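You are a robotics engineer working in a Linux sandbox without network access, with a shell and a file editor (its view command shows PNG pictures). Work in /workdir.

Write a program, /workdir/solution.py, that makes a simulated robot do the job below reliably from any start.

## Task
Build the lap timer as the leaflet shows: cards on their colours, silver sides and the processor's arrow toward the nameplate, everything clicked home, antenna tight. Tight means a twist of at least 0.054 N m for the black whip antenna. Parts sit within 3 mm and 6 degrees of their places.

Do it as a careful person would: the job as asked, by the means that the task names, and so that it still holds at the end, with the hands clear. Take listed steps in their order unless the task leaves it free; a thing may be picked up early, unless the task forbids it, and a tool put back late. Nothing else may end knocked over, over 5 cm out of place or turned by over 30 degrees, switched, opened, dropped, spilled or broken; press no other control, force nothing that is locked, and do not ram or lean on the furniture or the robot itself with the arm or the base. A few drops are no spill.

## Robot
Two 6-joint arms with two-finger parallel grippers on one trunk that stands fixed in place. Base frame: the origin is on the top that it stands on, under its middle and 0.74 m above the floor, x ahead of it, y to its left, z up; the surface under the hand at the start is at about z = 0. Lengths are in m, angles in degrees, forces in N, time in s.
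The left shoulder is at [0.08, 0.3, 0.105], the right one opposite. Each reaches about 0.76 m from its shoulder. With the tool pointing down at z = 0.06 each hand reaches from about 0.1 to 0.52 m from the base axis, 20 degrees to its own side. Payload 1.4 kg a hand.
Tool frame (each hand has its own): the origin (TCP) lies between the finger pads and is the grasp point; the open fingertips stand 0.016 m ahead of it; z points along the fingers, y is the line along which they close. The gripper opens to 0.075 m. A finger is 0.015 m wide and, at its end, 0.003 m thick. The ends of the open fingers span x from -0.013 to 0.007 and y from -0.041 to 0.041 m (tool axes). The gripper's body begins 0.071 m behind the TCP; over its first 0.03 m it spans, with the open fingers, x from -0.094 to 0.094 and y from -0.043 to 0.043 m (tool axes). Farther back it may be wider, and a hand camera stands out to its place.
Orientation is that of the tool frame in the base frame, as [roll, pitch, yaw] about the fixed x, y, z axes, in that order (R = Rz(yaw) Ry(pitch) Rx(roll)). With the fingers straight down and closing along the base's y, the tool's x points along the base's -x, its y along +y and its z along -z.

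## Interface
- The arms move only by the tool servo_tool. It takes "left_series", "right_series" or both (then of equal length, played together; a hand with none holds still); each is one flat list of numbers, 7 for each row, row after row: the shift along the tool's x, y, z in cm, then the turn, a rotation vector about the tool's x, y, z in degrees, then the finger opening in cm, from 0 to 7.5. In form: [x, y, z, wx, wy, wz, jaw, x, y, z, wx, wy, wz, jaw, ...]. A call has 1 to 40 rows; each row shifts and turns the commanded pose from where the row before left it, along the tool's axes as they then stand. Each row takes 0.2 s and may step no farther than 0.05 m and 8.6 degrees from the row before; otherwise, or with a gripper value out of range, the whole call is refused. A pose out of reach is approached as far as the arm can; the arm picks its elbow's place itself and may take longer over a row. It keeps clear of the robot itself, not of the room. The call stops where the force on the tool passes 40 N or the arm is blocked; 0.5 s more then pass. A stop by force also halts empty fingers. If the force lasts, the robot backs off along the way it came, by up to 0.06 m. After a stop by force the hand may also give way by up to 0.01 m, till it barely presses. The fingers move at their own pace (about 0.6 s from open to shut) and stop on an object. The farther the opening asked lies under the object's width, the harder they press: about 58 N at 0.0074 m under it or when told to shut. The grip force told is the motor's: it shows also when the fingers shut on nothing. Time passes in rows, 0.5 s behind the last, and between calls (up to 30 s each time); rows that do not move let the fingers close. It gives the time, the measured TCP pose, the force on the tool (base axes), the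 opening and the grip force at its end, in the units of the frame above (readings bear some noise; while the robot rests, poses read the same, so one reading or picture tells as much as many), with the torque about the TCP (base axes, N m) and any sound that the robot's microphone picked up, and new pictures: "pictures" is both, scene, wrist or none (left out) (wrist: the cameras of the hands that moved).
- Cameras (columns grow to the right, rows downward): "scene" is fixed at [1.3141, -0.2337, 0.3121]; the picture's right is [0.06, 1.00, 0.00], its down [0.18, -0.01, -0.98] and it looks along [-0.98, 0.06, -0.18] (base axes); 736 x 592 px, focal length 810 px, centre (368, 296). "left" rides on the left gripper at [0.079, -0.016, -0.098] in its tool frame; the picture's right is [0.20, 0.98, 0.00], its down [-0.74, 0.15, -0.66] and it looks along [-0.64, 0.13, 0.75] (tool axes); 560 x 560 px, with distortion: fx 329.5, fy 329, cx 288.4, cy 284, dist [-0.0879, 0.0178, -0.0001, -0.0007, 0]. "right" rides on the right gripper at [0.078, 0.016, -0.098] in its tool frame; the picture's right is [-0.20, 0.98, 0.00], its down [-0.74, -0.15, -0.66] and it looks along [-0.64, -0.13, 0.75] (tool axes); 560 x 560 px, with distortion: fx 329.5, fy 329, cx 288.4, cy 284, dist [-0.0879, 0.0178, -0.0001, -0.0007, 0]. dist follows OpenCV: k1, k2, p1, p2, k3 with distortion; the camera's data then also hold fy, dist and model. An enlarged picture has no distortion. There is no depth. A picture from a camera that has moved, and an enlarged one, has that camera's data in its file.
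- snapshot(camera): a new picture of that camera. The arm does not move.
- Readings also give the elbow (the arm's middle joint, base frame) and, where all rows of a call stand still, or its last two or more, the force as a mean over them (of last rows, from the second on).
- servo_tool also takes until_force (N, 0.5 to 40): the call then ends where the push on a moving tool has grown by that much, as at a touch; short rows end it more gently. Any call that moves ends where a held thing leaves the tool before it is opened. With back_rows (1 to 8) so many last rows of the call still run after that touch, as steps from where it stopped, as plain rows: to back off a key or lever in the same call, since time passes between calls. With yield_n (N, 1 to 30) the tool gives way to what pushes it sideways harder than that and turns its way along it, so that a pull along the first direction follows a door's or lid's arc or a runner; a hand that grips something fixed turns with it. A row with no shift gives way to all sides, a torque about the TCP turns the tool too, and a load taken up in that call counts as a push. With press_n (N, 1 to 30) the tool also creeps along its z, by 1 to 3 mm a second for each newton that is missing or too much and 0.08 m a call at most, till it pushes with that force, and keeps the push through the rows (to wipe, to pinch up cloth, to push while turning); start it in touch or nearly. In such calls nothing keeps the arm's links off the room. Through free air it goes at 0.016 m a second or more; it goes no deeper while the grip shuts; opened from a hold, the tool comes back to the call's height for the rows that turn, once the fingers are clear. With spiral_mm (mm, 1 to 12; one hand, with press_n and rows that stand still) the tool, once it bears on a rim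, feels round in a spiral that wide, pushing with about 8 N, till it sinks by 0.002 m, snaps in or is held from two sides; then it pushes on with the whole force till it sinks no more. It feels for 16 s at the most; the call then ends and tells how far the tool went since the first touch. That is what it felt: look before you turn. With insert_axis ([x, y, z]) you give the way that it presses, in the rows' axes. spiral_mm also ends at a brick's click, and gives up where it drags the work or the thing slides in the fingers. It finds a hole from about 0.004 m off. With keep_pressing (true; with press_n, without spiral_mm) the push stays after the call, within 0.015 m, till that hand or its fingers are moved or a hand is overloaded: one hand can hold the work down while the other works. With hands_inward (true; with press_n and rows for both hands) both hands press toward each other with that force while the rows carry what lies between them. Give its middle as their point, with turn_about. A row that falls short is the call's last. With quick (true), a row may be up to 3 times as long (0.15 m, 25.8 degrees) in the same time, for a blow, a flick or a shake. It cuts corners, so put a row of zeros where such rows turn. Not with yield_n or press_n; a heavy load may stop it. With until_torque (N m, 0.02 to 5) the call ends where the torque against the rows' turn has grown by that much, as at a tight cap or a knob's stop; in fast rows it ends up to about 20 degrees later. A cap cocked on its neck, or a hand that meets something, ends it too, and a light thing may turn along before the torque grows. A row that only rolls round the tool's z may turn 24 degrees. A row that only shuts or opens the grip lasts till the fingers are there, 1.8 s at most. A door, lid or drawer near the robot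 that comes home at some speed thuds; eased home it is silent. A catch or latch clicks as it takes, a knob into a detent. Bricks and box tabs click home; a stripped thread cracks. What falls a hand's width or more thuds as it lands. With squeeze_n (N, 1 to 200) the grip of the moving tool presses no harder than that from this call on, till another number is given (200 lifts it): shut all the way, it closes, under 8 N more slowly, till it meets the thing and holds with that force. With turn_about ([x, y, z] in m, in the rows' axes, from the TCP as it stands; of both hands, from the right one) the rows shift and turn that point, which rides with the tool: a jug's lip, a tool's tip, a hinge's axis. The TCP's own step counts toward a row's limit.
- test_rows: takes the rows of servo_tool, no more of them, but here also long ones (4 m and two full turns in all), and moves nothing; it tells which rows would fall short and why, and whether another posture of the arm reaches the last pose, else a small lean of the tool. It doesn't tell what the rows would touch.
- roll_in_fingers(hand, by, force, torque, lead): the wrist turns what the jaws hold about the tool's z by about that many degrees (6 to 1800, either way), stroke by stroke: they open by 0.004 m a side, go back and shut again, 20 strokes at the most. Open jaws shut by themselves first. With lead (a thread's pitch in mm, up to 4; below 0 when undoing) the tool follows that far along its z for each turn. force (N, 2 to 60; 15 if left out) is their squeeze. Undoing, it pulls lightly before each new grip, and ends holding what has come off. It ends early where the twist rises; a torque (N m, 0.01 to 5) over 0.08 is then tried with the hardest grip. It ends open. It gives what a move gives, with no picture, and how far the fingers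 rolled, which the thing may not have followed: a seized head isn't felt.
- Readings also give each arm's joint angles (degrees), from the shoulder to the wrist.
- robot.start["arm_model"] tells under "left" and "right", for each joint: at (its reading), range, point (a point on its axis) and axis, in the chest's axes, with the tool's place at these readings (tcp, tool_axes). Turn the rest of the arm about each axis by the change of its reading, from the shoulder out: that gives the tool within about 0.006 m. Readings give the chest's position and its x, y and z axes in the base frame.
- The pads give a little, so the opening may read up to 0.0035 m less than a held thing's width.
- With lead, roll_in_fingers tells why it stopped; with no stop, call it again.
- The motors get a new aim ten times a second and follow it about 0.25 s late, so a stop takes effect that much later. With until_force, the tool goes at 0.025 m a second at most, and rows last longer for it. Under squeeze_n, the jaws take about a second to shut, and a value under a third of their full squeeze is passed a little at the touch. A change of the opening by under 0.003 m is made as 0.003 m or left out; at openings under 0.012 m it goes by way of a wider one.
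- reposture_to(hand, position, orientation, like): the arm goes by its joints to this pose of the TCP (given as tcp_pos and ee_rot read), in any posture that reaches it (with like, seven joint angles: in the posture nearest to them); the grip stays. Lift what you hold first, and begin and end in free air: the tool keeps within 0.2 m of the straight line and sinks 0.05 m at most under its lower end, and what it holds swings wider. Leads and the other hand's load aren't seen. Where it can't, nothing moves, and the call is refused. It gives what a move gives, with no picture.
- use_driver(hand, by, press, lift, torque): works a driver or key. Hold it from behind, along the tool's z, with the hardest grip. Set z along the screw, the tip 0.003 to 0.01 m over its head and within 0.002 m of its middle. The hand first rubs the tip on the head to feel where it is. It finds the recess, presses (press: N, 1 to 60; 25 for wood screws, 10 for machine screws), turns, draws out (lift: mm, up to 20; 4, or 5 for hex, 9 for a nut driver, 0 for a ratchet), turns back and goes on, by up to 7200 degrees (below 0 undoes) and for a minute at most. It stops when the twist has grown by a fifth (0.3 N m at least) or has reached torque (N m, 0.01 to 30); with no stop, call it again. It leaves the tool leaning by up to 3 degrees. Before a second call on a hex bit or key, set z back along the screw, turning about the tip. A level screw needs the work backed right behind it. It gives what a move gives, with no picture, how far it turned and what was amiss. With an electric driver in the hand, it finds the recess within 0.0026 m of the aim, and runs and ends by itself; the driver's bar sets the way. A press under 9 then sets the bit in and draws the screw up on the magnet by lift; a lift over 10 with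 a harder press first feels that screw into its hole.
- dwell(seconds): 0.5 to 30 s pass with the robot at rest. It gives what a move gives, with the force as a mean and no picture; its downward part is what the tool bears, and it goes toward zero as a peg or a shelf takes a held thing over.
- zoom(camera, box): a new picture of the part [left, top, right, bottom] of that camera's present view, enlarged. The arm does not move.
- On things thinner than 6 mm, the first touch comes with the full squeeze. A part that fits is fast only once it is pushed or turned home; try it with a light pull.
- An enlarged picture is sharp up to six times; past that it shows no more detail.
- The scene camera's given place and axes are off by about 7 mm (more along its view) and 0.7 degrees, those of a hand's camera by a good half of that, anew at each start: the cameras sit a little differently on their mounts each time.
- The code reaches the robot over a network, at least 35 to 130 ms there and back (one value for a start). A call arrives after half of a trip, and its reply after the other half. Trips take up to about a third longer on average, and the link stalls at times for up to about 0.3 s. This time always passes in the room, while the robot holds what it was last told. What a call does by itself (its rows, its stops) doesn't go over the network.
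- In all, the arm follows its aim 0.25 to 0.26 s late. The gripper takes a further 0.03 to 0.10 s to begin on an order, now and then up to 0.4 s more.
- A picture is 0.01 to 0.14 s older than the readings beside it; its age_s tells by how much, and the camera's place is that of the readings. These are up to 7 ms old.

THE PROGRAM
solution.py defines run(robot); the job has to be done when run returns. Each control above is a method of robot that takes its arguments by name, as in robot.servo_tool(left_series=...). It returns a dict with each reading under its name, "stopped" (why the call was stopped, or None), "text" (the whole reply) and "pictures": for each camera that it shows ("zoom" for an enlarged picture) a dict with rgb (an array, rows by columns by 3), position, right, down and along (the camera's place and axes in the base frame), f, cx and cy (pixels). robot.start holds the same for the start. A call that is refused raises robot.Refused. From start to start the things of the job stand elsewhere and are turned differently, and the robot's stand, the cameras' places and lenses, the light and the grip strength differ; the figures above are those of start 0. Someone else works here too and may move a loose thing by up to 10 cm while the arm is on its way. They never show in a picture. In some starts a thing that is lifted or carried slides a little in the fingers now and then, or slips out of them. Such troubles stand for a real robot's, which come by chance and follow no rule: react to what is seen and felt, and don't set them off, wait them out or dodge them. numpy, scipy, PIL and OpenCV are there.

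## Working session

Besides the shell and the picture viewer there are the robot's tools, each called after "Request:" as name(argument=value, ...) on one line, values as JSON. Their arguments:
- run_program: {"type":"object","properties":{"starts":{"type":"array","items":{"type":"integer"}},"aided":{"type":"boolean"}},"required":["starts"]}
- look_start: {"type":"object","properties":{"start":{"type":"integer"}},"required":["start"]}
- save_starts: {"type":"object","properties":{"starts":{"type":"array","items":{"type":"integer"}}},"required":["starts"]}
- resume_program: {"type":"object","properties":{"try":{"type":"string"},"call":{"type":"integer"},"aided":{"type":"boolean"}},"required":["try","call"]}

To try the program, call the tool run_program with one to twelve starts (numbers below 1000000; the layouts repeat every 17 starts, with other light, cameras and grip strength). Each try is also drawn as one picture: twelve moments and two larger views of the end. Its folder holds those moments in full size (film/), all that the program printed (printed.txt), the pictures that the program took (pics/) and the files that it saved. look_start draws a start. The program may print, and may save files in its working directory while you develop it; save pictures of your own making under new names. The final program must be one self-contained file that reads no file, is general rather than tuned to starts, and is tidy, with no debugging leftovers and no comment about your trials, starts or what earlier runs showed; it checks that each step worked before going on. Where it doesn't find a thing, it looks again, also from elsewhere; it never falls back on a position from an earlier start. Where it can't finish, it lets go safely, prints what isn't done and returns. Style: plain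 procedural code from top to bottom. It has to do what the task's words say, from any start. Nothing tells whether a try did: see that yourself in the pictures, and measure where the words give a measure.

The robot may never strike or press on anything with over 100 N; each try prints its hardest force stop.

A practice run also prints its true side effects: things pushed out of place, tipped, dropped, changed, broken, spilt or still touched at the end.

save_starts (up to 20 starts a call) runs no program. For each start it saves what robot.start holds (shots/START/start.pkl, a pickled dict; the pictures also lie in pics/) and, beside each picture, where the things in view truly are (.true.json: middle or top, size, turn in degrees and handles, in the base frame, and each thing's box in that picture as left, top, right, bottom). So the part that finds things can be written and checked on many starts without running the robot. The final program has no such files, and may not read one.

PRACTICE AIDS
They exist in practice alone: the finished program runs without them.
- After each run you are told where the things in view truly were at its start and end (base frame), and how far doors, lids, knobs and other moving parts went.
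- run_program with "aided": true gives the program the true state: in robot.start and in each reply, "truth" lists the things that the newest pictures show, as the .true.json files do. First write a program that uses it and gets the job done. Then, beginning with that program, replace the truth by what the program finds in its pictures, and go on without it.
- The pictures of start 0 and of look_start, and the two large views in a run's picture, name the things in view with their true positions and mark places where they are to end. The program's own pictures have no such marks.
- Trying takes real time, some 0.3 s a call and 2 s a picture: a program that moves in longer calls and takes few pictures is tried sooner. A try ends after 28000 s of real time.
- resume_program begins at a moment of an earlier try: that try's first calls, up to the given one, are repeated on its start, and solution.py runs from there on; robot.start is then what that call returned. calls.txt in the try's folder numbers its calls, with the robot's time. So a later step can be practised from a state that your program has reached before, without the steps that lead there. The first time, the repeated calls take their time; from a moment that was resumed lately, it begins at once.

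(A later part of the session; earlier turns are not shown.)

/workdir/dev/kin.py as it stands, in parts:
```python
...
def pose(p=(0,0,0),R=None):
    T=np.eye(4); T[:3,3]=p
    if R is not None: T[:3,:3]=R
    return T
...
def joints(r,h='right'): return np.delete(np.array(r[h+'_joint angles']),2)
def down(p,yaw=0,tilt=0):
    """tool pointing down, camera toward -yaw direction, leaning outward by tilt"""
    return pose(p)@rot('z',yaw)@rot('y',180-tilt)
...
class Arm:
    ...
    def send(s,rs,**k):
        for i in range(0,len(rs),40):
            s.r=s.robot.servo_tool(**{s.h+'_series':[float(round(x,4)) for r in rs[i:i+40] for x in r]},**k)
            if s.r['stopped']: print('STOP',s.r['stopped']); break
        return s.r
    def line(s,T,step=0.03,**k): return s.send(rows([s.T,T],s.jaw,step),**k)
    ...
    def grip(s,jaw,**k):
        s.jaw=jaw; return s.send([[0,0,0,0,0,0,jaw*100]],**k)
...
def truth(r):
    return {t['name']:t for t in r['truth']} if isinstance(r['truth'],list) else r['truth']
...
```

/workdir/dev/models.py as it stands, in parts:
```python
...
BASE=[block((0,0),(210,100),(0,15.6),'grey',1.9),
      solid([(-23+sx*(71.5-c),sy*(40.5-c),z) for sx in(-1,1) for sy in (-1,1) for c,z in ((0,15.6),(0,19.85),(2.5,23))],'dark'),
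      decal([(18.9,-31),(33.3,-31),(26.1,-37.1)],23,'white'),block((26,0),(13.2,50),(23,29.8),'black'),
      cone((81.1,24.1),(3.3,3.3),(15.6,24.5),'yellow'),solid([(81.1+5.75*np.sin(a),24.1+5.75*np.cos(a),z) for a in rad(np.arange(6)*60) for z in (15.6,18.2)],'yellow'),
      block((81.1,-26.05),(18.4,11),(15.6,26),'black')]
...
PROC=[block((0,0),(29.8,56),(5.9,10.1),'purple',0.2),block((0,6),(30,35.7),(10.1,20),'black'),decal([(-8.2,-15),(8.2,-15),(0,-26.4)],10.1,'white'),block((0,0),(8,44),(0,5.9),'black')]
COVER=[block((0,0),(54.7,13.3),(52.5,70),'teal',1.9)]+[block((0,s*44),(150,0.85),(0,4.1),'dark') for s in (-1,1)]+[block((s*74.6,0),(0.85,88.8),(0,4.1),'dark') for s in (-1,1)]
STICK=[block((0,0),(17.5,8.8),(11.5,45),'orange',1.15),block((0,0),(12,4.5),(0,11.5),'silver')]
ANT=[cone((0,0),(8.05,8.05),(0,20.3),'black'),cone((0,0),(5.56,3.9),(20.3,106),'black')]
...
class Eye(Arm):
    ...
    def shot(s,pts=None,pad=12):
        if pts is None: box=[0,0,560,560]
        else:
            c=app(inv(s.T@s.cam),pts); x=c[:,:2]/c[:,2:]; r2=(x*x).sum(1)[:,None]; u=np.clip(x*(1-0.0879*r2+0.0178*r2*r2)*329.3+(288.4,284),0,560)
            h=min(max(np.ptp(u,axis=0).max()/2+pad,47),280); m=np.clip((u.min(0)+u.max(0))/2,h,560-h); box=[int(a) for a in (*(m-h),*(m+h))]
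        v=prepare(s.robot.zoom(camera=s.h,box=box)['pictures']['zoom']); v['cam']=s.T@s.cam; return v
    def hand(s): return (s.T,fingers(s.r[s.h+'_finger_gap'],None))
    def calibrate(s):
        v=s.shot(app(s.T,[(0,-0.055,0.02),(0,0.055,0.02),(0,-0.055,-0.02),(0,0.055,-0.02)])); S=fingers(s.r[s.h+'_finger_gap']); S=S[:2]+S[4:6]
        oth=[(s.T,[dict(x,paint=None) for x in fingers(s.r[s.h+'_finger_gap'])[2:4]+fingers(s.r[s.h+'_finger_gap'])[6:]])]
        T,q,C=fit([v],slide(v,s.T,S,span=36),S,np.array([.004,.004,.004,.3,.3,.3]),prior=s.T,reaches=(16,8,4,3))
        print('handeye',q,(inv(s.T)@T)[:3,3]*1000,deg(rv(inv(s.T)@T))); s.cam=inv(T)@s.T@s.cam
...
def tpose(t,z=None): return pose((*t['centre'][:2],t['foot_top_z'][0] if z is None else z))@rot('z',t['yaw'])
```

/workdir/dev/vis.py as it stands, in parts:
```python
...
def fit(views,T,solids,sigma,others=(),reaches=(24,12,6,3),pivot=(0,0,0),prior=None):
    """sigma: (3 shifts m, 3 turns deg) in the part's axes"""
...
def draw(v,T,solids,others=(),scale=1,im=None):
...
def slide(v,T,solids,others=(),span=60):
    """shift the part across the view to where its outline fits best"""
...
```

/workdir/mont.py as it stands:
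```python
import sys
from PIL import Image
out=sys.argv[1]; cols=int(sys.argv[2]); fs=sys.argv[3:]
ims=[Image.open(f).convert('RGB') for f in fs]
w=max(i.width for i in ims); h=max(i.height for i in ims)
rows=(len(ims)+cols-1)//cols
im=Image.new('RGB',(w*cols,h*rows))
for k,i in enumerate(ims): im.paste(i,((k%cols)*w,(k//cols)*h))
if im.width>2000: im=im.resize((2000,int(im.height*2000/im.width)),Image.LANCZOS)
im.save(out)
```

Request:
resume_program(try="007_start0", call=20, aided=true)

```text
start 0: the program crashed; ended at 64 s after 55 calls; force stops 0; side effects: lt rx blue is still touched; picture: runs/008_start0/film.png
truly, at the start (base frame, m): timer base middle [0.485, -0.108, 0.015], turned 91.0 degrees; red receiver card middle [0.234, -0.11, 0.025], turned -2.0 degrees; blue receiver card middle [0.334, -0.113, 0.025], turned -2.0 degrees; green receiver card middle [0.284, -0.111, 0.025], turned -2.0 degrees; yellow receiver card middle [0.184, -0.108, 0.025], turned -2.0 degrees; purple processor board middle [0.33, -0.183, 0.01], turned -152.0 degrees; clear cover middle [0.678, -0.165, 0.035], turned 176.0 degrees; orange log stick middle [0.269, -0.028, 0.03], turned 6.0 degrees; black whip antenna middle [0.207, -0.035, 0.059], turned 96.0 degrees; leaflet middle [0.461, 0.162, 0.133], turned 6.0 degrees; receiver stand middle [0.259, -0.11, 0.007], turned -2.0 degrees; small parts stand middle [0.274, -0.027, 0.009], turned 6.0 degrees
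truly, at the end (base frame, m): timer base middle [0.397, -0.28, 0.015], turned 41.0 degrees; red receiver card middle [0.332, -0.311, 0.043], turned 40.0 degrees; blue receiver card middle [0.333, -0.112, 0.077], turned 0.0 degrees; green receiver card middle [0.284, -0.117, 0.025], turned 1.0 degrees; yellow receiver card middle [0.184, -0.096, 0.01], turned 1.0 degrees; purple processor board middle [0.33, -0.183, 0.01], turned -152.0 degrees; clear cover middle [0.678, -0.165, 0.035], turned 176.0 degrees; orange log stick middle [0.269, -0.028, 0.03], turned 6.0 degrees; black whip antenna middle [0.207, -0.035, 0.059], turned 96.0 degrees; receiver stand middle [0.26, -0.117, 0.007], turned 1.0 degrees; small parts stand middle [0.274, -0.027, 0.009], turned 6.0 degrees; leaflet middle [0.461, 0.162, 0.133], turned 6.0 degrees; hex driver middle [0.126, 0.48, 0.009], turned -179.0 degrees; hex driver middle [0.126, 0.52, 0.009], turned 180.0 degrees; hex driver middle [0.126, 0.56, 0.009], turned 180.0 degrees
.35 moved [0.6 0.1 2.5] [-3.8 -0.2  0.2] sd [0.21 0.12 0.26 0.27 0.21 0.09]
press rel [ -1.975   0.046 -11.219] [2.153 0.131 0.241]
open 52.0 [0.3351, -0.309, 0.0369] [-178.1, 2.3, -140.8] F [-0.4, 0.4, 17.3] q [  3.6   8.9 115.1  53.   90.2 -35.6] gap 0.03 0.4 None {}
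  see open q 0.00 moved [0. 0. 0.] [0. 0. 0.] sd [1000. 1000. 1000.   57.   57.   57.]
  see open q 0.69 moved [-0.8  0.2 -1.4] [ 0.3 -0.3  0.2] sd [0.1  0.1  0.11 0.13 0.08 0.07]
open rel [  1.101  -3.596 -26.831] [-2.148  0.502 -0.232]
  see card q 0.61 moved [-1.3  3.  -1.3] [-3.9 -1.2  1.3] sd [0.22 0.28 0.39 0.13 0.5  0.37]
  see card q 0.63 moved [-0.5 -1.  -1.6] [-0.1 -1.3 -0.9] sd [0.22 0.21 0.32 0.11 0.49 0.34]
at 58.7 [0.3306, -0.1075, 0.0429] [-177.9, -4.2, -91.7] F [3.9, 2.9, 1.8] q [ 43.   23.   96.5  61.9  94.5 -45.2] gap 0.04 0.0 None {}
  see card q 0.62 moved [-0.5 -0.6  1.7] [ 0.3 -0.1 -0.2] sd [0.39 0.19 0.26 0.11 0.69 0.5 ]
grip 59.9 [0.3302, -0.1086, 0.0422] [-177.8, -4.4, -91.7] F [0.7, 1.3, -0.3] q [ 43.1  22.9  96.9  61.7  94.7 -45.2] gap 0.0273 58.7 None {}
  see card q 0.86 moved [-0.8 -1.5  0.1] [-0.4  0.3 -0.8] sd [0.06 0.16 0.22 0.11 0.43 0.35]
pull 60.9 [0.3289, -0.1091, 0.0438] [-178.0, -4.6, -91.7] F [-0.4, -0.9, -0.1] q [ 43.1  22.9  96.7  62.3  94.7 -45.2] gap 0.0272 58.3 None {}
pull 61.7 [0.3296, -0.1086, 0.0498] [-177.8, -4.4, -91.7] F [0.8, -0.2, -1.5] q [ 43.1  22.4  95.8  63.3  94.7 -45.2] gap 0.0272 58.1 None {}
pull 62.5 [0.3297, -0.1082, 0.0541] [-177.8, -4.5, -91.7] F [-0.9, -0.5, -1.4] q [ 43.2  22.3  94.9  64.4  94.7 -45.1] gap 0.0272 57.5 None {}
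up 63.5 [0.3273, -0.1049, 0.094] [-177.9, -4.5, -91.7] F [-0.4, -0.3, -3.5] q [ 43.8  21.2  87.3  73.3  94.7 -44.5] gap 0.0272 58.5 None {}
  see held q 0.75 moved [ 0.1 -0.7  0. ] [-1.3 -0.1 -0. ] sd [0.06 0.17 0.22 0.12 0.39 0.33]
H [ 0.414  2.375 -3.602] [-0.949 -0.157 -1.058]
Traceback (most recent call last):
  File "solution.py", line 25, in run
    a.go(pose((0,0,0.04))@B@S@inv(H)); B=a.see(B,BASE,tag='base',others=[(a.T@H,card(c))])
    ~~~~^^^^^^^^^^^^^^^^^^^^^^^^^^^^^
  File "/workdir/dev/kin.py", line 59, in go
    q0=ik(s.T,s.h); q1=ik(T,s.h); assert ok(q1),q1
                                         ~~^^^^
AssertionError: [   9.882    1.031  107.46    69.868   87.742 -120.076]
```

```bash
cd /workdir/runs/008_start0; head -60 printed.txt | cut -c1-330; ls *.jpg; python3 /workdir/mont.py /workdir/pics/a.png 4 v00[1-9]*.jpg v01[0-2]*.jpg
```

```text
handeye 0.49032258064516127 [-3.042  2.753  1.107] [ 0.096 -0.029 -0.056]
  see card q 0.00 moved [-2.3  2.8 -1.7] [ 0.1  0.  -0.2] sd [1000. 1000. 1000.   57.   57.   57.]
  see card q 0.00 moved [-0.1 -0.3  0. ] [-0.1  0.   0.5] sd [1000. 1000. 1000.   57.   57.   57.]
at 25.5 [0.2314, -0.1071, 0.045] [-179.9, -0.3, 178.1] F [0.7, -0.3, 1.2] q [ 41.6   6.7 116.   57.5  89.9  43.5] gap 0.0299 0.1 None {}
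  see card q 0.00 moved [0. 0. 0.] [0. 0. 0.] sd [1000. 1000. 1000.   57.   57.   57.]
grip 26.7 [0.2312, -0.1074, 0.0446] [-179.8, -0.3, 178.2] F [0.7, -0.4, -0.9] q [ 41.6   6.7 116.1  57.5  89.9  43.5] gap 0.007 58.4 None {}
  see card q 0.85 moved [-2.1  0.1  2.4] [ 0.  -0.1 -0.2] sd [0.21 0.06 0.3  0.11 0.25 0.26]
pull 27.7 [0.2299, -0.1081, 0.047] [-179.5, -0.6, 178.2] F [0.5, -0.6, -3.6] q [ 41.7   6.7 115.7  58.4  89.9  43.5] gap 0.007 57.8 None {}
pull 28.5 [0.2307, -0.1075, 0.052] [-179.6, -0.5, 178.2] F [-0.1, -1.4, -0.7] q [ 41.6   6.3 114.9  59.4  89.9  43.5] gap 0.007 58.3 None {}
pull 29.3 [0.2305, -0.1084, 0.0569] [-179.5, -0.6, 178.1] F [0.4, -0.6, -2.3] q [ 41.5   6.1 114.   60.7  89.9  43.4] gap 0.007 57.9 None {}
up 30.3 [0.2303, -0.1074, 0.0964] [-179.5, -0.6, 178.2] F [1.9, 0.0, -1.3] q [ 41.7   4.4 106.6  69.8  89.9  43.5] gap 0.007 58.3 None {}
  see held q 0.72 moved [-0.2  0.1  0.2] [ 0.1  0.2 -0.3] sd [0.2  0.07 0.29 0.13 0.25 0.3 ]
H [ 1.531 -0.295 -3.376] [ 0.28  -0.165 -0.365]
  see base q 0.81 moved [ 5.  -0.1  1.8] [ 0.1 -2.7 -2.1] sd [0.12 0.1  0.19 0.21 0.14 0.06]
  see base q 0.77 moved [-1.1 -0.2  0.4] [ 0.1 -0.1  0. ] sd [0.11 0.09 0.15 0.17 0.12 0.07]
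  see base q 0.74 moved [-0.6  0.2 -0.1] [0.  0.1 0. ] sd [0.12 0.1  0.16 0.17 0.13 0.07]
  see before q 0.75 moved [ 0.  -0.  -0.1] [-0.1  0.   0.7] sd [0.21 0.07 0.3  0.13 0.27 0.27]
  see before q 0.75 moved [-0.  0. -0.] [-0.  0.  0.] sd [0.12 0.1  0.16 0.16 0.13 0.07]
before rel [-0.194  0.772  2.565] [-0.127  0.052  0.59 ]
before 37.9 [0.3315, -0.3078, 0.068] [-179.9, 2.5, -140.8] F [-4.9, 0.5, -0.6] q [  2.9   6.9 109.9  61.1  88.6 -36.2] gap 0.007 58.0 None {}
press 41.2 [0.3325, -0.3078, 0.0632] [-179.6, 2.9, -140.8] F [0.6, 1.4, 4.5] q [  2.9   6.9 111.   59.6  88.6 -36.2] gap 0.007 57.9 None {}
time_s: 41.2
left_tcp_pos: [0.3964, 0.2962, 0.11]
left_ee_rot: [-179.7, -1.5, 180.0]
left_contact_force: [0.4, 0.6, 0.6]
left_mean force: [-0.05, 0.02, 0.19]
left_wrist_torque: [0.01, 0.0, 0.0]
left_finger_gap: 0.075
left_finger_force: 0.0
left_joint angles: [0.4, 25.7, 0.0, 76.6, 79.1, 89.7, 0.5]
l
  see press q 0.75 moved [ 0.  -0.  -0.1] [-0.1  0.   0.6] sd [0.22 0.07 0.3  0.13 0.28 0.27]
  see press q 0.78 moved [ 0.3 -0.3 -0.5] [-0.1 -0.1  0. ] sd [0.12 0.1  0.16 0.16 0.13 0.07]
press rel [ 0.352  0.292 -1.669] [-0.376 -0.189  0.509]
press 44.3 [0.3324, -0.3082, 0.0589] [-179.5, 3.0, -141.0] F [-2.6, 1.3, 10.1] q [  2.9   7.  111.9  58.4  88.6 -36. ] gap 0.007 57.8 None {'heard': 'snap'}
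time_s: 44.3
left_tcp_pos: [0.3964, 0.2962, 0.11]
left_ee_rot: [-179.7, -1.5, 180.0]
left_contact_force: [0.7, 0.0, 0.5]
left_mean force: [0.0, -0.13, -0.11]
left_wrist_torque: [0.0, 0.04, 0.03]
left_finger_gap: 0.075
left_finger_force: 0.1
left_joint angles: [0.4, 25.7, 0.0, 76.6, 79.1, 89.7, 0.5]

  see press q 0.72 moved [ 0.   0.  -0.2] [0.  0.1 0.3] sd [0.19 0.07 0.28 0.14 0.24 0.32]
  see press q 0.75 moved [ 0.  -0.4 -0.8] [ 0.1 -0.1  0.1] sd [0.12 0.11 0.16 0.16 0.12 0.07]
press rel [ 0.206  0.225 -5.73 ] [-0.562 -0.306 -0.012]
press 47.4 [0.3322, -0.3076, 0.0582] [-179.1, 3.0, -140.9] F [2.7, 2.2, 20.5] q [  3.2   6.8 112.3  57.9  89.  -35.8] gap 0.007 57.6 None {}
time_s: 47.4
left_tcp_pos: [0.3964, 0.2962, 0.11]
left_ee_rot: [-179.7, -1.5, 180.0]
left_contact_force: [-0.1, 0.4, 0.2]
left_mean force: [0.19, -0.05, 0.07]
left_wrist_torque: [-0.03, -0.05, 0.02]
left_finger_gap: 0.075
left_finger_force: 0.1
left_joint angles: [0.4, 25.7, 0.0, 76.6, 79.1, 89.7, 0
  see press q 0.66 moved [-0.2  0.   0.1] [-0.   0.3  0.2] sd [0.59 0.13 0.74 0.2  0.77 0.34]
  see press q 0.77 moved [ 0.2  0.  -1.5] [ 0.2 -0.1  0.1] sd [0.12 0.11 0.16 0.16 0.12 0.07]
v001_card.jpg
v002_card.jpg
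v003_card.jpg
v004_card.jpg
v005_held.jpg
v006_base.jpg
v007_base.jpg
v008_base.jpg
v009_before.jpg
v010_before.jpg
v011_press.jpg
v012_press.jpg
v013_press.jpg
v014_press.jpg
v015_press.jpg
v016_press.jpg
v017_press.jpg
v018_press.jpg
v019_open.jpg
v020_open.jpg
v021_card.jpg
v022_card.jpg
v023_card.jpg
v024_card.jpg
v025_held.jpg
```

View /workdir/pics/a.png

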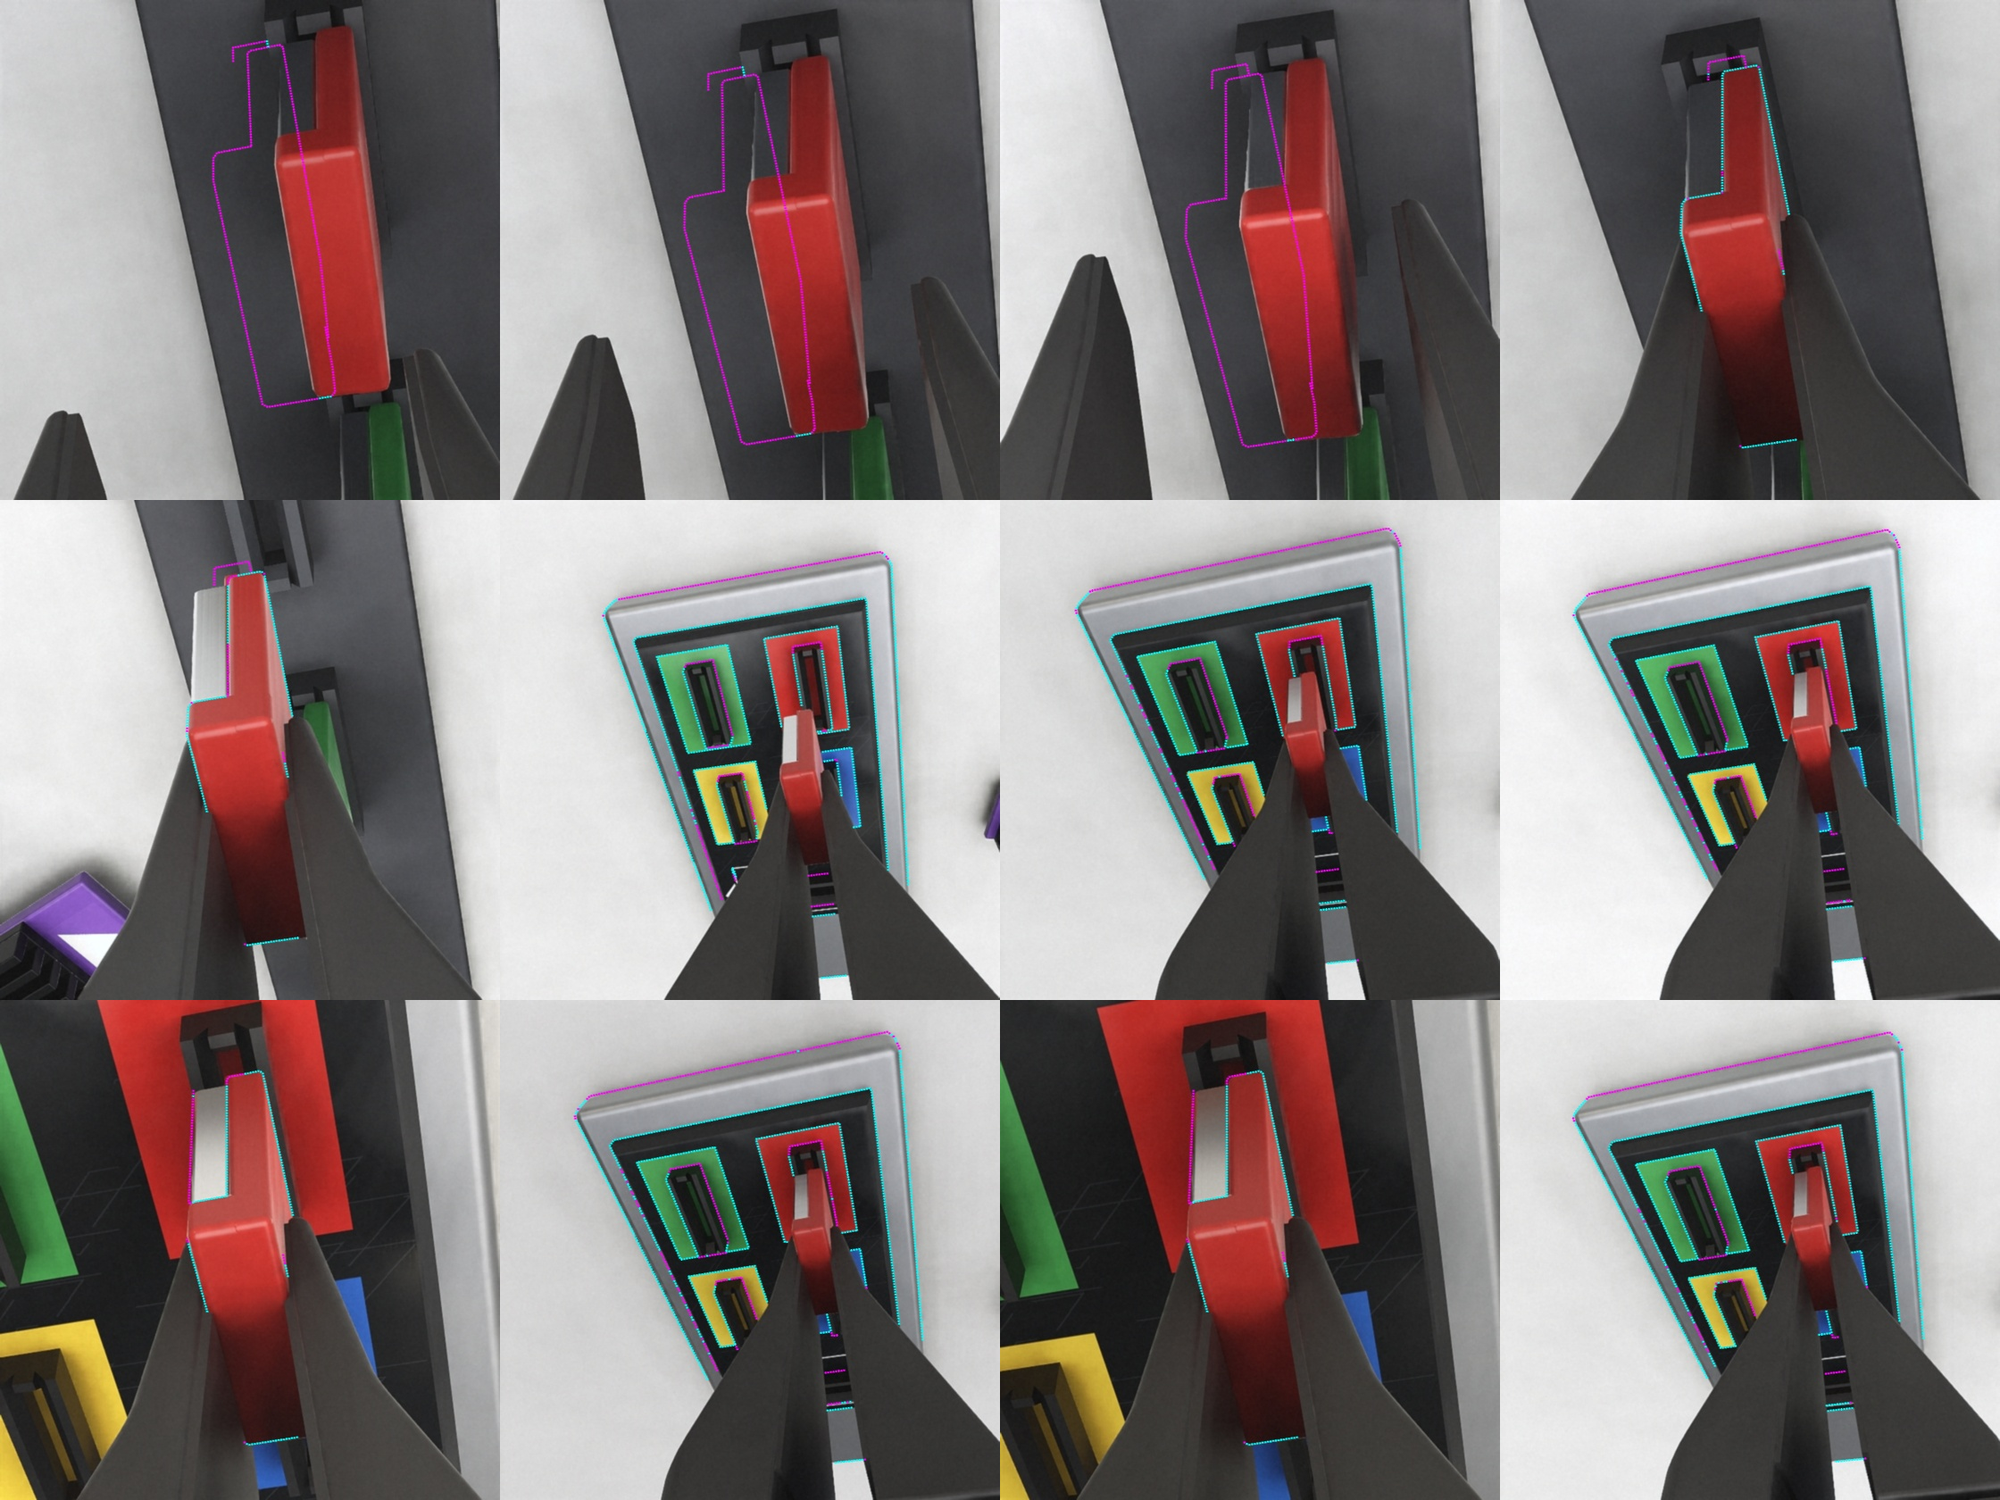

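```bash
cd /workdir/runs/008_start0; grep -n "^press [0-9]\|^open\|rel" printed.txt | cut -c1-250; ls film; cat /workdir/mont.py; python3 - <<'EOF'
from PIL import Image
import glob
fs=sorted(glob.glob('film/*'))
print(Image.open(fs[0]).size)
EOF
```

```text
19:before rel [-0.194  0.772  2.565] [-0.127  0.052  0.59 ]
21:press 41.2 [0.3325, -0.3078, 0.0632] [-179.6, 2.9, -140.8] F [0.6, 1.4, 4.5] q [  2.9   6.9 111.   59.6  88.6 -36.2] gap 0.007 57.9 None {}
34:press rel [ 0.352  0.292 -1.669] [-0.376 -0.189  0.509]
35:press 44.3 [0.3324, -0.3082, 0.0589] [-179.5, 3.0, -141.0] F [-2.6, 1.3, 10.1] q [  2.9   7.  111.9  58.4  88.6 -36. ] gap 0.007 57.8 None {'heard': 'snap'}
48:press rel [ 0.206  0.225 -5.73 ] [-0.562 -0.306 -0.012]
49:press 47.4 [0.3322, -0.3076, 0.0582] [-179.1, 3.0, -140.9] F [2.7, 2.2, 20.5] q [  3.2   6.8 112.3  57.9  89.  -35.8] gap 0.007 57.6 None {}
61:press rel [-0.071  0.204 -5.494] [-1.073 -0.065 -0.071]
62:press 50.5 [0.33, -0.3073, 0.0552] [-178.5, 2.7, -140.9] F [0.3, 3.8, 29.1] q [  3.7   6.5 113.4  57.1  89.7 -35.4] gap 0.007 57.8 None {}
74:press rel [ -1.975   0.046 -11.219] [2.153 0.131 0.241]
75:open 52.0 [0.3351, -0.309, 0.0369] [-178.1, 2.3, -140.8] F [-0.4, 0.4, 17.3] q [  3.6   8.9 115.1  53.   90.2 -35.6] gap 0.03 0.4 None {}
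78:open rel [  1.101  -3.596 -26.831] [-2.148  0.502 -0.232]
00_0s.png
01_6s.png
02_12s.png
03_17s.png
04_20s.png
05_25s.png
06_34s.png
07_41s.png
08_47s.png
09_54s.png
10_59s.png
11_64s.png
import sys
from PIL import Image
out=sys.argv[1]; cols=int(sys.argv[2]); fs=sys.argv[3:]
ims=[Image.open(f).convert('RGB') for f in fs]
w=max(i.width for i in ims); h=max(i.height for i in ims)
rows=(len(ims)+cols-1)//cols
im=Image.new('RGB',(w*cols,h*rows))
for k,i in enumerate(ims): im.paste(i,((k%cols)*w,(k//cols)*h))
if im.width>2000: im=im.resize((2000,int(im.height*2000/im.width)),Image.LANCZOS)
im.save(out)
(640, 400)
```

View /workdir/runs/008_start0/film.png

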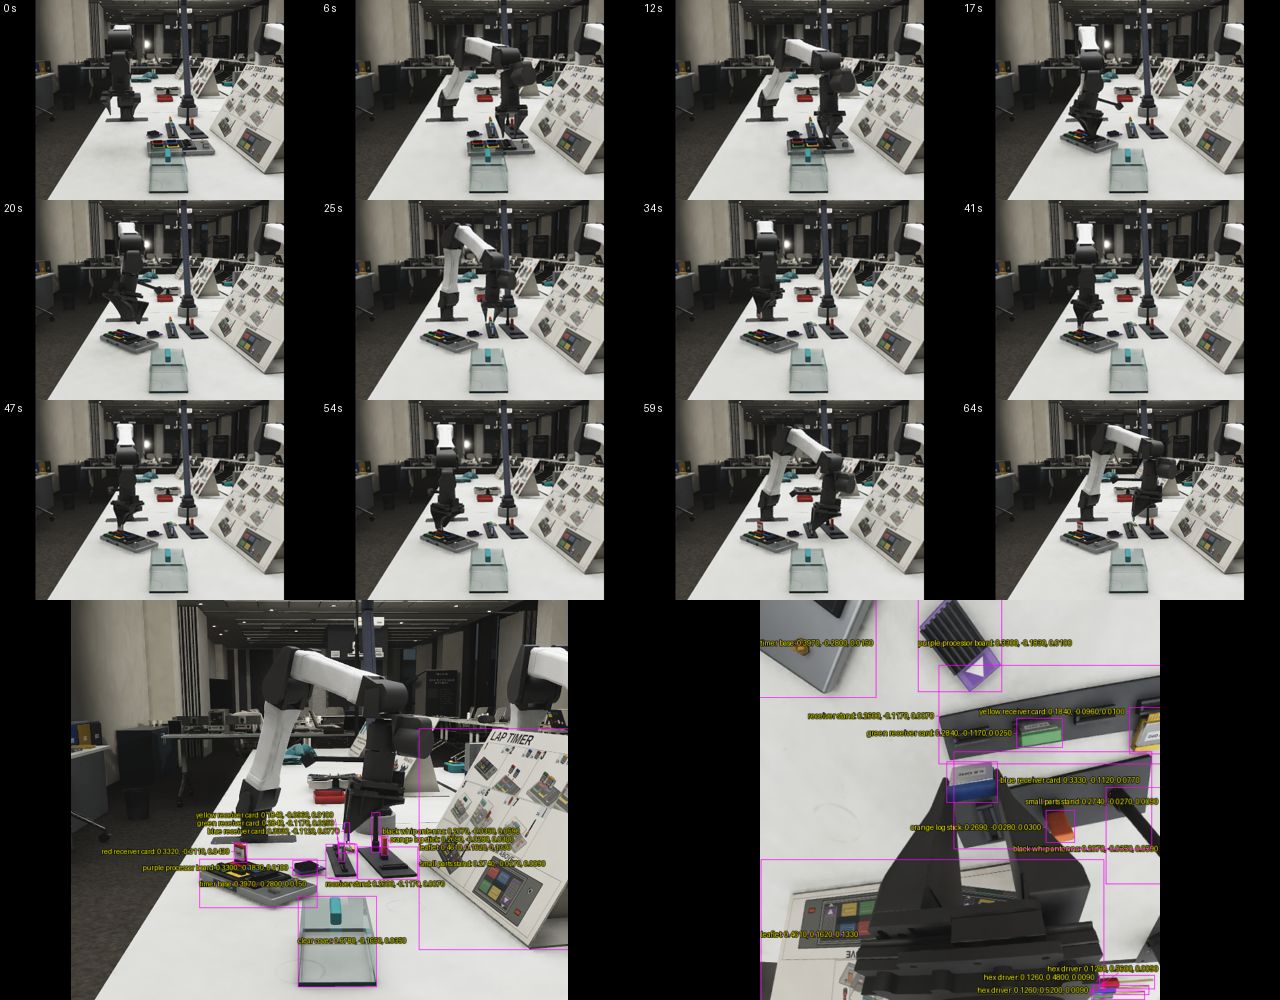

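```bash
cd /workdir; sed -i 's/im.width>2000: im=im.resize((2000,int(im.height\*2000\/im.width))/im.width>1400: im=im.resize((1400,int(im.height*1400\/im.width))/' mont.py
cat >> dev/models.py <<'EOF'
def see2(a,T,S,others=(),span=0.012,sig=(.01,.01,.006,2,2,4),tag=None,pivot=(0,0,0),quiet=False):
    P=app(T,np.vstack([x['points'] for x in S])); d=np.linalg.norm(P.mean(0)-(a.T@a.cam)[:3,3])
    v=a.shot(P,4+span/d*329); others=[a.hand(),*others]; px=int(span/d*v['f'])
    U,q,C=fit([v],slide(v,T,S,others,px) if px>20 else T,S,np.array(sig),others,prior=T,reaches=(20,10,5,3),pivot=pivot)
    D=inv(T)@U
    if not quiet: print('  see',tag,'q %.2f'%q,'moved',(D[:3,3]*1000).round(1),deg(rv(D)).round(1))
    if tag: a.n=getattr(a,'n',0)+1; cv2.imwrite(f'v{a.n:03d}_{tag}.jpg',draw(v,U,S,others)[...,::-1])
    return U
def brief(a,tag):
    r=a.r;h=a.h
    print(tag,r['time_s'],r[h+'_tcp_pos'],r[h+'_ee_rot'],'F',r[h+'_contact_force'],'M',r[h+'_wrist_torque'],'gap',r[h+'_finger_gap'],r[h+'_finger_force'],r['stopped'] or '',
          {k:v for k,v in r.items() if not k.startswith(('left','right','chest','text','time','pic','stopped','truth'))} or '')
def best_flip(a,C,Gs,D=None):
    def m(T):
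        q=ik(T,a.h); return -1e3 if q is None else min((q-LO).min(),(HI-q).min())
    return max(Gs,key=lambda G:min(m(C@G),m(D@G) if D is not None else 1e3))
def pick(a,C,S,G,jaw,pivot,tag,lift=0.04):
    a.jaw=jaw
    back=lambda d: C@G@pose((0,0,-d))
    a.go(back(0.04)); C=see2(a,C,S,tag=tag,pivot=pivot,span=0.015)
    a.line(back(0.02)); C=see2(a,C,S,tag=tag,pivot=pivot,span=0.005)
    a.line(back(0)); C=see2(a,C,S,tag=tag,pivot=pivot,span=0.002,sig=(.003,.003,.003,1,1,2))
    a.line(back(0)); 
    a.grip(0); brief(a,'grip')
    H=inv(a.T)@C
    a.line(pose((0,0,0.015))@a.T,step=0.005); a.line(pose((0,0,lift))@a.T); brief(a,'up')
    H=inv(a.T)@see2(a,a.T@H,S,tag='held',pivot=pivot,span=0.003,sig=(.003,.003,.003,2,2,2))
    print('H',(inv(G@H))[:3,3]*1000,deg(rv(G@H)))
    return H
def aim(a,B,S,H,M,tag,hs=(0.04,0.008,0.003)):
    for i,h in enumerate(hs):
        (a.line if i else a.go)(pose((0,0,h))@B@S@inv(H)); B=see2(a,B,BASE,tag=tag,others=[(a.T@H,M)],span=0.012 if i==0 else 0.003)
    return B
def rel(a,B,S,H,M,tag,pivot):
    C=see2(a,a.T@H,M,tag=tag,pivot=pivot,sig=(.003,.003,.003,2,2,2),span=0.003,others=[(B,BASE)],quiet=True)
    B2=see2(a,B,BASE,others=[(C,M)],span=0.003,quiet=True)
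    D=inv(B2@S)@C; print(tag,'rel',(D[:3,3]*1000).round(1),deg(rv(D)).round(1))
STILL=[[0,0,0,0,0,0,0]]
EOF
cat > solution.py <<'EOF'
import sys; sys.path.insert(0,'/workdir/dev')
from models import *
np.set_printoptions(precision=3,suppress=True,linewidth=200)
def run(robot):
    a=Eye(robot); a.r=robot.servo_tool(right_series=[0,0,0,0,0,0,7.5],pictures='scene'); tr=truth(a.r)
    a.calibrate()
    B=tpose(tr['timer base'])
    for name,M,S,z,yaws,jaw in (('purple processor board',PROC,pose((0.026,0,0.030)),0.023,(90,-90,0,180),0.05),('orange log stick',STICK,pose((0.0811,-0.02605,0.026)),0.049,(0,180),0.03)):
        C=tpose(tr[name]); pv=(0,0,z-0.01)
        G=best_flip(a,C,[down((0,0.004*(M is PROC),z),y) for y in yaws[:2]],B@S); print(ik(C@G),ik(B@S@G))
        H=pick(a,C,M,G,jaw,pv,'part')
        B=aim(a,B,S,H,M,'base'); rel(a,B,S,H,M,'before',pv)
        for n in (3,10,17,24):
            a.send(STILL*10,press_n=n); brief(a,'press'); rel(a,B,S,H,M,'press',pv)
            if 'heard' in a.r: break
        a.send(STILL*8,press_n=1); brief(a,'relax')
        a.grip(jaw); brief(a,'open'); 
        a.send([[0,0,-2,0,0,0,a.jaw*100]]*3)
    C=tpose(tr['black whip antenna']); S=pose((0.0811,0.0241,0.0245)); pv=(0,0,0.07); M=ANT
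    C=pose(C[:3,3])@rot('z',30); S=S@rot('z',-40)
    G=down((0,0,0.085),0)
    a.go(pose((0,0,0.13))@a.T@pose()) if 0 else None
    a.jaw=0.03
    a.go(pose((-0.025,-0.015,0.03))@C@G)
    H=pick(a,C,M,G,0.03,pv,'ant',lift=0.02)
    B=aim(a,B,S,H,M,'base',hs=(0.015,0.006,0.003)); rel(a,B,S,H,M,'before',pv)
    a.send(STILL*10,press_n=3); brief(a,'press'); rel(a,B,S,H,M,'press',pv)
EOF
```

```text
(no output)
```

Request:
resume_program(try="007_start0", call=20, aided=true)

```text
start 0: the program crashed; ended at 72 s after 50 calls; force stops 0; side effects: lt stick is still touched; picture: runs/009_start0/film.png
truly, at the start (base frame, m): timer base middle [0.485, -0.108, 0.015], turned 91.0 degrees; red receiver card middle [0.234, -0.11, 0.025], turned -2.0 degrees; blue receiver card middle [0.334, -0.113, 0.025], turned -2.0 degrees; green receiver card middle [0.284, -0.111, 0.025], turned -2.0 degrees; yellow receiver card middle [0.184, -0.108, 0.025], turned -2.0 degrees; purple processor board middle [0.33, -0.183, 0.01], turned -152.0 degrees; clear cover middle [0.678, -0.165, 0.035], turned 176.0 degrees; orange log stick middle [0.269, -0.028, 0.03], turned 6.0 degrees; black whip antenna middle [0.207, -0.035, 0.059], turned 96.0 degrees; leaflet middle [0.461, 0.162, 0.133], turned 6.0 degrees; receiver stand middle [0.259, -0.11, 0.007], turned -2.0 degrees; small parts stand middle [0.274, -0.027, 0.009], turned 6.0 degrees
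truly, at the end (base frame, m): timer base middle [0.397, -0.28, 0.015], turned 41.0 degrees; red receiver card middle [0.234, -0.11, 0.025], turned -2.0 degrees; blue receiver card middle [0.334, -0.113, 0.025], turned -2.0 degrees; green receiver card middle [0.284, -0.111, 0.025], turned -2.0 degrees; yellow receiver card middle [0.184, -0.108, 0.025], turned -2.0 degrees; purple processor board middle [0.417, -0.263, 0.034], turned 40.0 degrees; clear cover middle [0.678, -0.165, 0.035], turned 176.0 degrees; orange log stick middle [0.269, -0.027, 0.079], turned 6.0 degrees; black whip antenna middle [0.207, -0.034, 0.059], turned 96.0 degrees; small parts stand middle [0.274, -0.027, 0.009], turned 6.0 degrees; receiver stand middle [0.259, -0.11, 0.007], turned -2.0 degrees; leaflet middle [0.461, 0.162, 0.133], turned 6.0 degrees
3]
  see base q 0.76 moved [ 4.9  0.  -0.3] [ 0.  -2.2 -2.2]
  see base q 0.73 moved [-0.9 -0.4  0.9] [ 0.1 -0.2  0. ]
  see base q 0.74 moved [ 0.2  0.7 -0.2] [-0.1 -0.1  0.1]
before rel [-0.1 -0.1  3.9] [ 0.2  0.4 -0.3]
press 46.7 [0.4174, -0.2599, 0.049] [177.3, 0.2, 128.7] F [3.3, -1.3, 4.4] M [-0.04, 0.04, 0.06] gap 0.0291 57.8  
press rel [ 0.5 -0.3 -4.7] [-0.2  0.1 -0.4]
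press 49.8 [0.4167, -0.2595, 0.0483] [176.8, 0.1, 128.7] F [1.4, -1.4, 10.0] M [-0.16, 0.15, 0.05] gap 0.0291 58.1  
press rel [ 0.4  0.  -4.9] [ 0.  -0.6 -0.5]
press 52.9 [0.4166, -0.2591, 0.0471] [176.1, 0.0, 128.7] F [1.7, -1.8, 15.8] M [-0.15, 0.08, 0.0] gap 0.0291 58.3  
press rel [ 0.4  0.2 -5.1] [ 0.1 -1.3 -0.6]
press 56.0 [0.4166, -0.2594, 0.0456] [175.9, 0.2, 128.7] F [3.6, -2.1, 23.2] M [-0.47, 0.85, 0.12] gap 0.0291 58.2  {'heard': 'snap'}
press rel [ 0.3  0.  -5.7] [ 0.3 -1.2 -0.6]
relax 58.7 [0.4165, -0.2596, 0.0474] [176.0, 0.3, 128.7] F [-5.0, -0.8, 5.2] M [0.08, 0.49, 0.05] gap 0.0291 57.2  
open 60.6 [0.4163, -0.26, 0.0486] [175.9, 0.2, 128.7] F [-0.2, -0.3, 0.0] M [0.04, 0.0, 0.02] gap 0.0501 0.0  
[47.579 23.998 91.174 64.828 90.    41.579] [  9.526  42.347  56.753  78.81   88.771 -29.37 ]
  see part q 0.62 moved [-2.  11.2  3.2] [ 1.6 -0.1 -4.4]
  see part q 0.93 moved [-1.9  1.1 -1. ] [1.4 0.6 2.9]
  see part q 0.84 moved [-0.2 -1.3  0.7] [-0.1 -0.1  0. ]
grip 69.4 [0.2633, -0.0198, 0.0584] [176.9, -0.5, -175.2] F [-0.4, -0.6, 0.6] M [-0.02, -0.03, -0.05] gap 0.008 58.3  
up 71.8 [0.2627, -0.0204, 0.1087] [177.4, -1.0, -175.0] F [1.0, 0.7, -2.4] M [0.02, -0.03, 0.02] gap 0.0081 58.3  
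  see held q 0.85 moved [-0.   0.1  0.6] [-0.9 -1.   0.4]
H [-1.059  0.127 -0.969] [-1.    -1.181  0.173]
Traceback (most recent call last):
  File "solution.py", line 12, in run
    B=aim(a,B,S,H,M,'base'); rel(a,B,S,H,M,'before',pv)
  File "/workdir/dev/models.py", line 76, in aim
    (a.line if i else a.go)(pose((0,0,h))@B@S@inv(H)); B=see2(a,B,BASE,tag=tag,others=[(a.T@H,M)],span=0.012 if i==0 else 0.003)
    ~~~~~~~~~~~~~~~~~~~~~~~^^^^^^^^^^^^^^^^^^^^^^^^^^
  File "/workdir/dev/kin.py", line 59, in go
    q0=ik(s.T,s.h); q1=ik(T,s.h); assert ok(q1),q1
                                         ~~^^^^
AssertionError: [  9.327  47.868  38.184  93.383  88.475 -29.433]
```

```bash
cd /workdir; cat > solution.py <<'EOF'
import sys; sys.path.insert(0,'/workdir/dev')
from models import *
np.set_printoptions(precision=3,suppress=True,linewidth=200)
def run(robot):
    a=Eye(robot); tr=truth(robot.start)
    a.calibrate()
    C=tpose(tr['clear cover']); c=C[:3,3]; d=c[:2]-AX['right'][:2]; r=np.linalg.norm(d); d/=r; yaw=deg(np.arctan2(d[1],d[0]))
    def at(rt,z,t): return down((*(AX['right'][:2]+d*rt),z),yaw,t)@pose((0,0,-0.016))
    a.jaw=0
    a.go(at(0.45,0.16,35)); a.go(at(0.62,0.13,55)); C=see2(a,C,COVER,tag='cover',span=0.02,pivot=(0,0,0.06))
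    a.go(at(0.70,0.09,65)); brief(a,'near'); C=see2(a,C,COVER,tag='cover',span=0.02,pivot=(0,0,0.06)); print(C[:3,3])
    r=np.linalg.norm(C[:2,3]-AX['right'][:2]); print(r)
    T=at(0.735,0.07,68); print(ik(T)); a.go(T); brief(a,'over'); print(joints(a.r)); see2(a,C,COVER,tag='cover',span=0.01,pivot=(0,0,0.06))
    a.shot(); robot.snapshot(camera='scene')
    for i in range(7):
        a.line(pose((0,0,-0.005))@a.T); brief(a,'down'); C=see2(a,C,COVER,tag='cover',span=0.004,pivot=(0,0,0.06),quiet=True); print('  tip',app(inv(C)@a.T,(0.005,0,0.016))*1000)
    for i in range(4):
        a.line(pose((*(-0.02*d),0))@a.T,step=0.005); brief(a,'drag'); C=see2(a,C,COVER,tag='cover',span=0.025,pivot=(0,0,0.06)); print('  tip',app(inv(C)@a.T,(0.005,0,0.016))*1000)
    a.line(pose((*(-0.02*d),0.05))@a.T)
EOF
```

```text
(no output)
```

Request:
run_program(starts=[6], aided=true)

```text
start 6: the program ran to its end; ended at 27 s after 37 calls; force stops 0; side effects: none; picture: runs/010_start6/film.png
truly, at the start (base frame, m): timer base middle [0.451, -0.111, 0.015], turned -47.0 degrees; red receiver card middle [0.183, -0.078, 0.025], turned -18.0 degrees; blue receiver card middle [0.278, -0.109, 0.025], turned -18.0 degrees; green receiver card middle [0.23, -0.093, 0.025], turned -18.0 degrees; yellow receiver card middle [0.135, -0.062, 0.025], turned -18.0 degrees; purple processor board middle [0.218, 0.195, 0.01], turned 99.0 degrees; clear cover middle [0.759, 0.055, 0.035], turned 175.0 degrees; orange log stick middle [0.188, 0.028, 0.03], turned -6.0 degrees; black whip antenna middle [0.126, 0.035, 0.059], turned 84.0 degrees; leaflet middle [0.545, 0.274, 0.133], turned 10.0 degrees; receiver stand middle [0.206, -0.086, 0.007], turned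 -18.0 degrees; small parts stand middle [0.193, 0.028, 0.009], turned -6.0 degrees
truly, at the end (base frame, m): timer base middle [0.451, -0.111, 0.015], turned -47.0 degrees; red receiver card middle [0.183, -0.078, 0.025], turned -18.0 degrees; blue receiver card middle [0.278, -0.109, 0.025], turned -18.0 degrees; green receiver card middle [0.23, -0.093, 0.025], turned -18.0 degrees; yellow receiver card middle [0.135, -0.062, 0.025], turned -18.0 degrees; purple processor board middle [0.218, 0.195, 0.01], turned 99.0 degrees; clear cover middle [0.732, 0.125, 0.035], turned 173.0 degrees; orange log stick middle [0.188, 0.028, 0.03], turned -6.0 degrees; black whip antenna middle [0.126, 0.035, 0.059], turned 84.0 degrees; leaflet middle [0.545, 0.274, 0.133], turned 10.0 degrees; small parts stand middle [0.193, 0.028, 0.009], turned -6.0 degrees; receiver stand middle [0.206, -0.086, 0.007], turned -18.0 degrees
handeye 0.5424836601307189 [-2.14  -1.737  6.476] [ 0.125  0.013 -0.11 ]
  see cover q 0.67 moved [ 1.2  5.5 -2.5] [ 0.5 -0.9 -0. ]
near 8.3 [0.6727, 0.0104, 0.0919] [-179.9, 64.6, -153.1] F [-2.6, -2.0, -0.1] M [0.01, -0.02, 0.0] gap 0.0 40.1  
  see cover q 0.13 moved [ 2.6  5.2 -3.5] [ 0.4 -0.4 -0.5]
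[ 0.754  0.045 -0.006]
0.7749742027197429
[26.925 66.221 38.603  7.176 90.     0.   ]
over 10.6 [0.7032, 0.0262, 0.0778] [179.7, 68.2, -153.2] F [-7.8, -4.0, 1.7] M [0.03, 0.05, -0.07] gap 0.0 39.1  
[26.8 66.7 37.5  7.6 89.8  0. ]
  see cover q 0.14 moved [1.9 3.7 2.3] [ 0.  -0.2 -0.3]
down 12.1 [0.7023, 0.0264, 0.0727] [179.7, 68.0, -153.2] F [0.6, 0.7, 0.3] M [-0.01, 0.0, -0.01] gap 0.0 40.4  
  tip [38.406 14.769 63.662]
down 13.2 [0.7024, 0.0262, 0.0681] [179.7, 68.0, -153.3] F [7.1, 3.4, 0.2] M [-0.05, 0.12, -0.02] gap 0.0 40.0  
  tip [35.889 10.555 56.857]
down 14.2 [0.7019, 0.0266, 0.0634] [179.7, 68.1, -153.2] F [3.0, 1.2, -0.2] M [-0.04, 0.05, -0.04] gap 0.0 40.0  
  tip [32.195  1.125 50.73 ]
down 15.3 [0.7019, 0.0276, 0.0611] [179.7, 68.3, -153.2] F [9.2, 5.8, -0.2] M [-0.03, 0.07, 0.03] gap 0.0 40.0  
  tip [27.652 -8.914 46.183]
down 16.4 [0.7017, 0.0264, 0.0551] [179.7, 68.1, -153.2] F [0.4, 0.2, 2.4] M [-0.31, 0.61, 0.01] gap 0.0 40.2  
  tip [ 35.529 -15.344  39.877]
down 17.6 [0.7008, 0.0278, 0.0567] [179.7, 68.4, -153.2] F [12.7, 6.7, 3.4] M [-0.31, 0.57, 0.04] gap 0.0 39.8  
  tip [ 37.439 -22.513  40.512]
down 18.7 [0.7013, 0.0263, 0.0557] [179.6, 68.4, -153.3] F [-0.2, -1.0, 4.3] M [-0.36, 0.81, 0.05] gap 0.0 40.1  
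  tip [ 37.778 -24.158  39.831]
drag 20.4 [0.692, 0.0209, 0.0646] [179.6, 71.9, -153.3] F [12.6, 7.3, 1.5] M [-0.16, 0.31, -0.06] gap 0.0 40.0  
  see cover q 0.36 moved [-2.5  1.5  9.9] [-0.1 -0.4  0.1]
  tip [ 48.613 -19.908  39.455]
drag 22.0 [0.6741, 0.0133, 0.0639] [179.6, 71.7, -153.2] F [12.2, 6.6, 2.2] M [-0.15, 0.37, -0.02] gap 0.0 40.1  
  see cover q 0.31 moved [-1.2  1.5 -0.5] [ 0.   0.5 -0.2]
  tip [ 66.841 -12.315  40.108]
drag 23.7 [0.6556, 0.0029, 0.0624] [179.6, 71.3, -153.3] F [5.3, 2.2, 1.5] M [-0.17, 0.27, -0.04] gap 0.0 40.2  
  see cover q 0.29 moved [-0.8  1.5 -1.2] [-0.   0.3  0.4]
  tip [85.171 -2.638 40.629]
drag 25.6 [0.6381, -0.0062, 0.0619] [179.6, 71.3, -153.3] F [5.1, 2.1, 1.5] M [-0.13, 0.27, -0.05] gap 0.0 40.4  
  see cover q 0.28 moved [-3.6  2.6 -1.1] [-0.1  0.4  0.9]
  tip [105.407   3.295  42.468]
```

```bash
cd /workdir/runs/010_start6; ls pics | tr '\n' ' '; python3 /workdir/mont.py /workdir/pics/a.png 4 v001*.jpg v002*.jpg v003*.jpg v006*.jpg v010*.jpg v012*.jpg pics/*scene.png film/07*
```

```text
000_left.json 000_left.png 000_right.json 000_right.png 000_scene.json 000_scene.png 001_zoom.json 001_zoom.png 007_zoom.json 007_zoom.png 010_zoom.json 010_zoom.png 013_zoom.json 013_zoom.png 014_zoom.json 014_zoom.png 016_scene.json 016_scene.png 018_zoom.json 018_zoom.png 020_zoom.json 020_zoom.png 022_zoom.json 022_zoom.png 024_zoom.json 024_zoom.png 027_zoom.json 027_zoom.png 029_zoom.json 029_zoom.png 031_zoom.json 031_zoom.png 033_zoom.json 033_zoom.png 036_zoom.json 036_zoom.png 038_zoom.json 038_zoom.png 040_zoom.json 040_zoom.png 
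```

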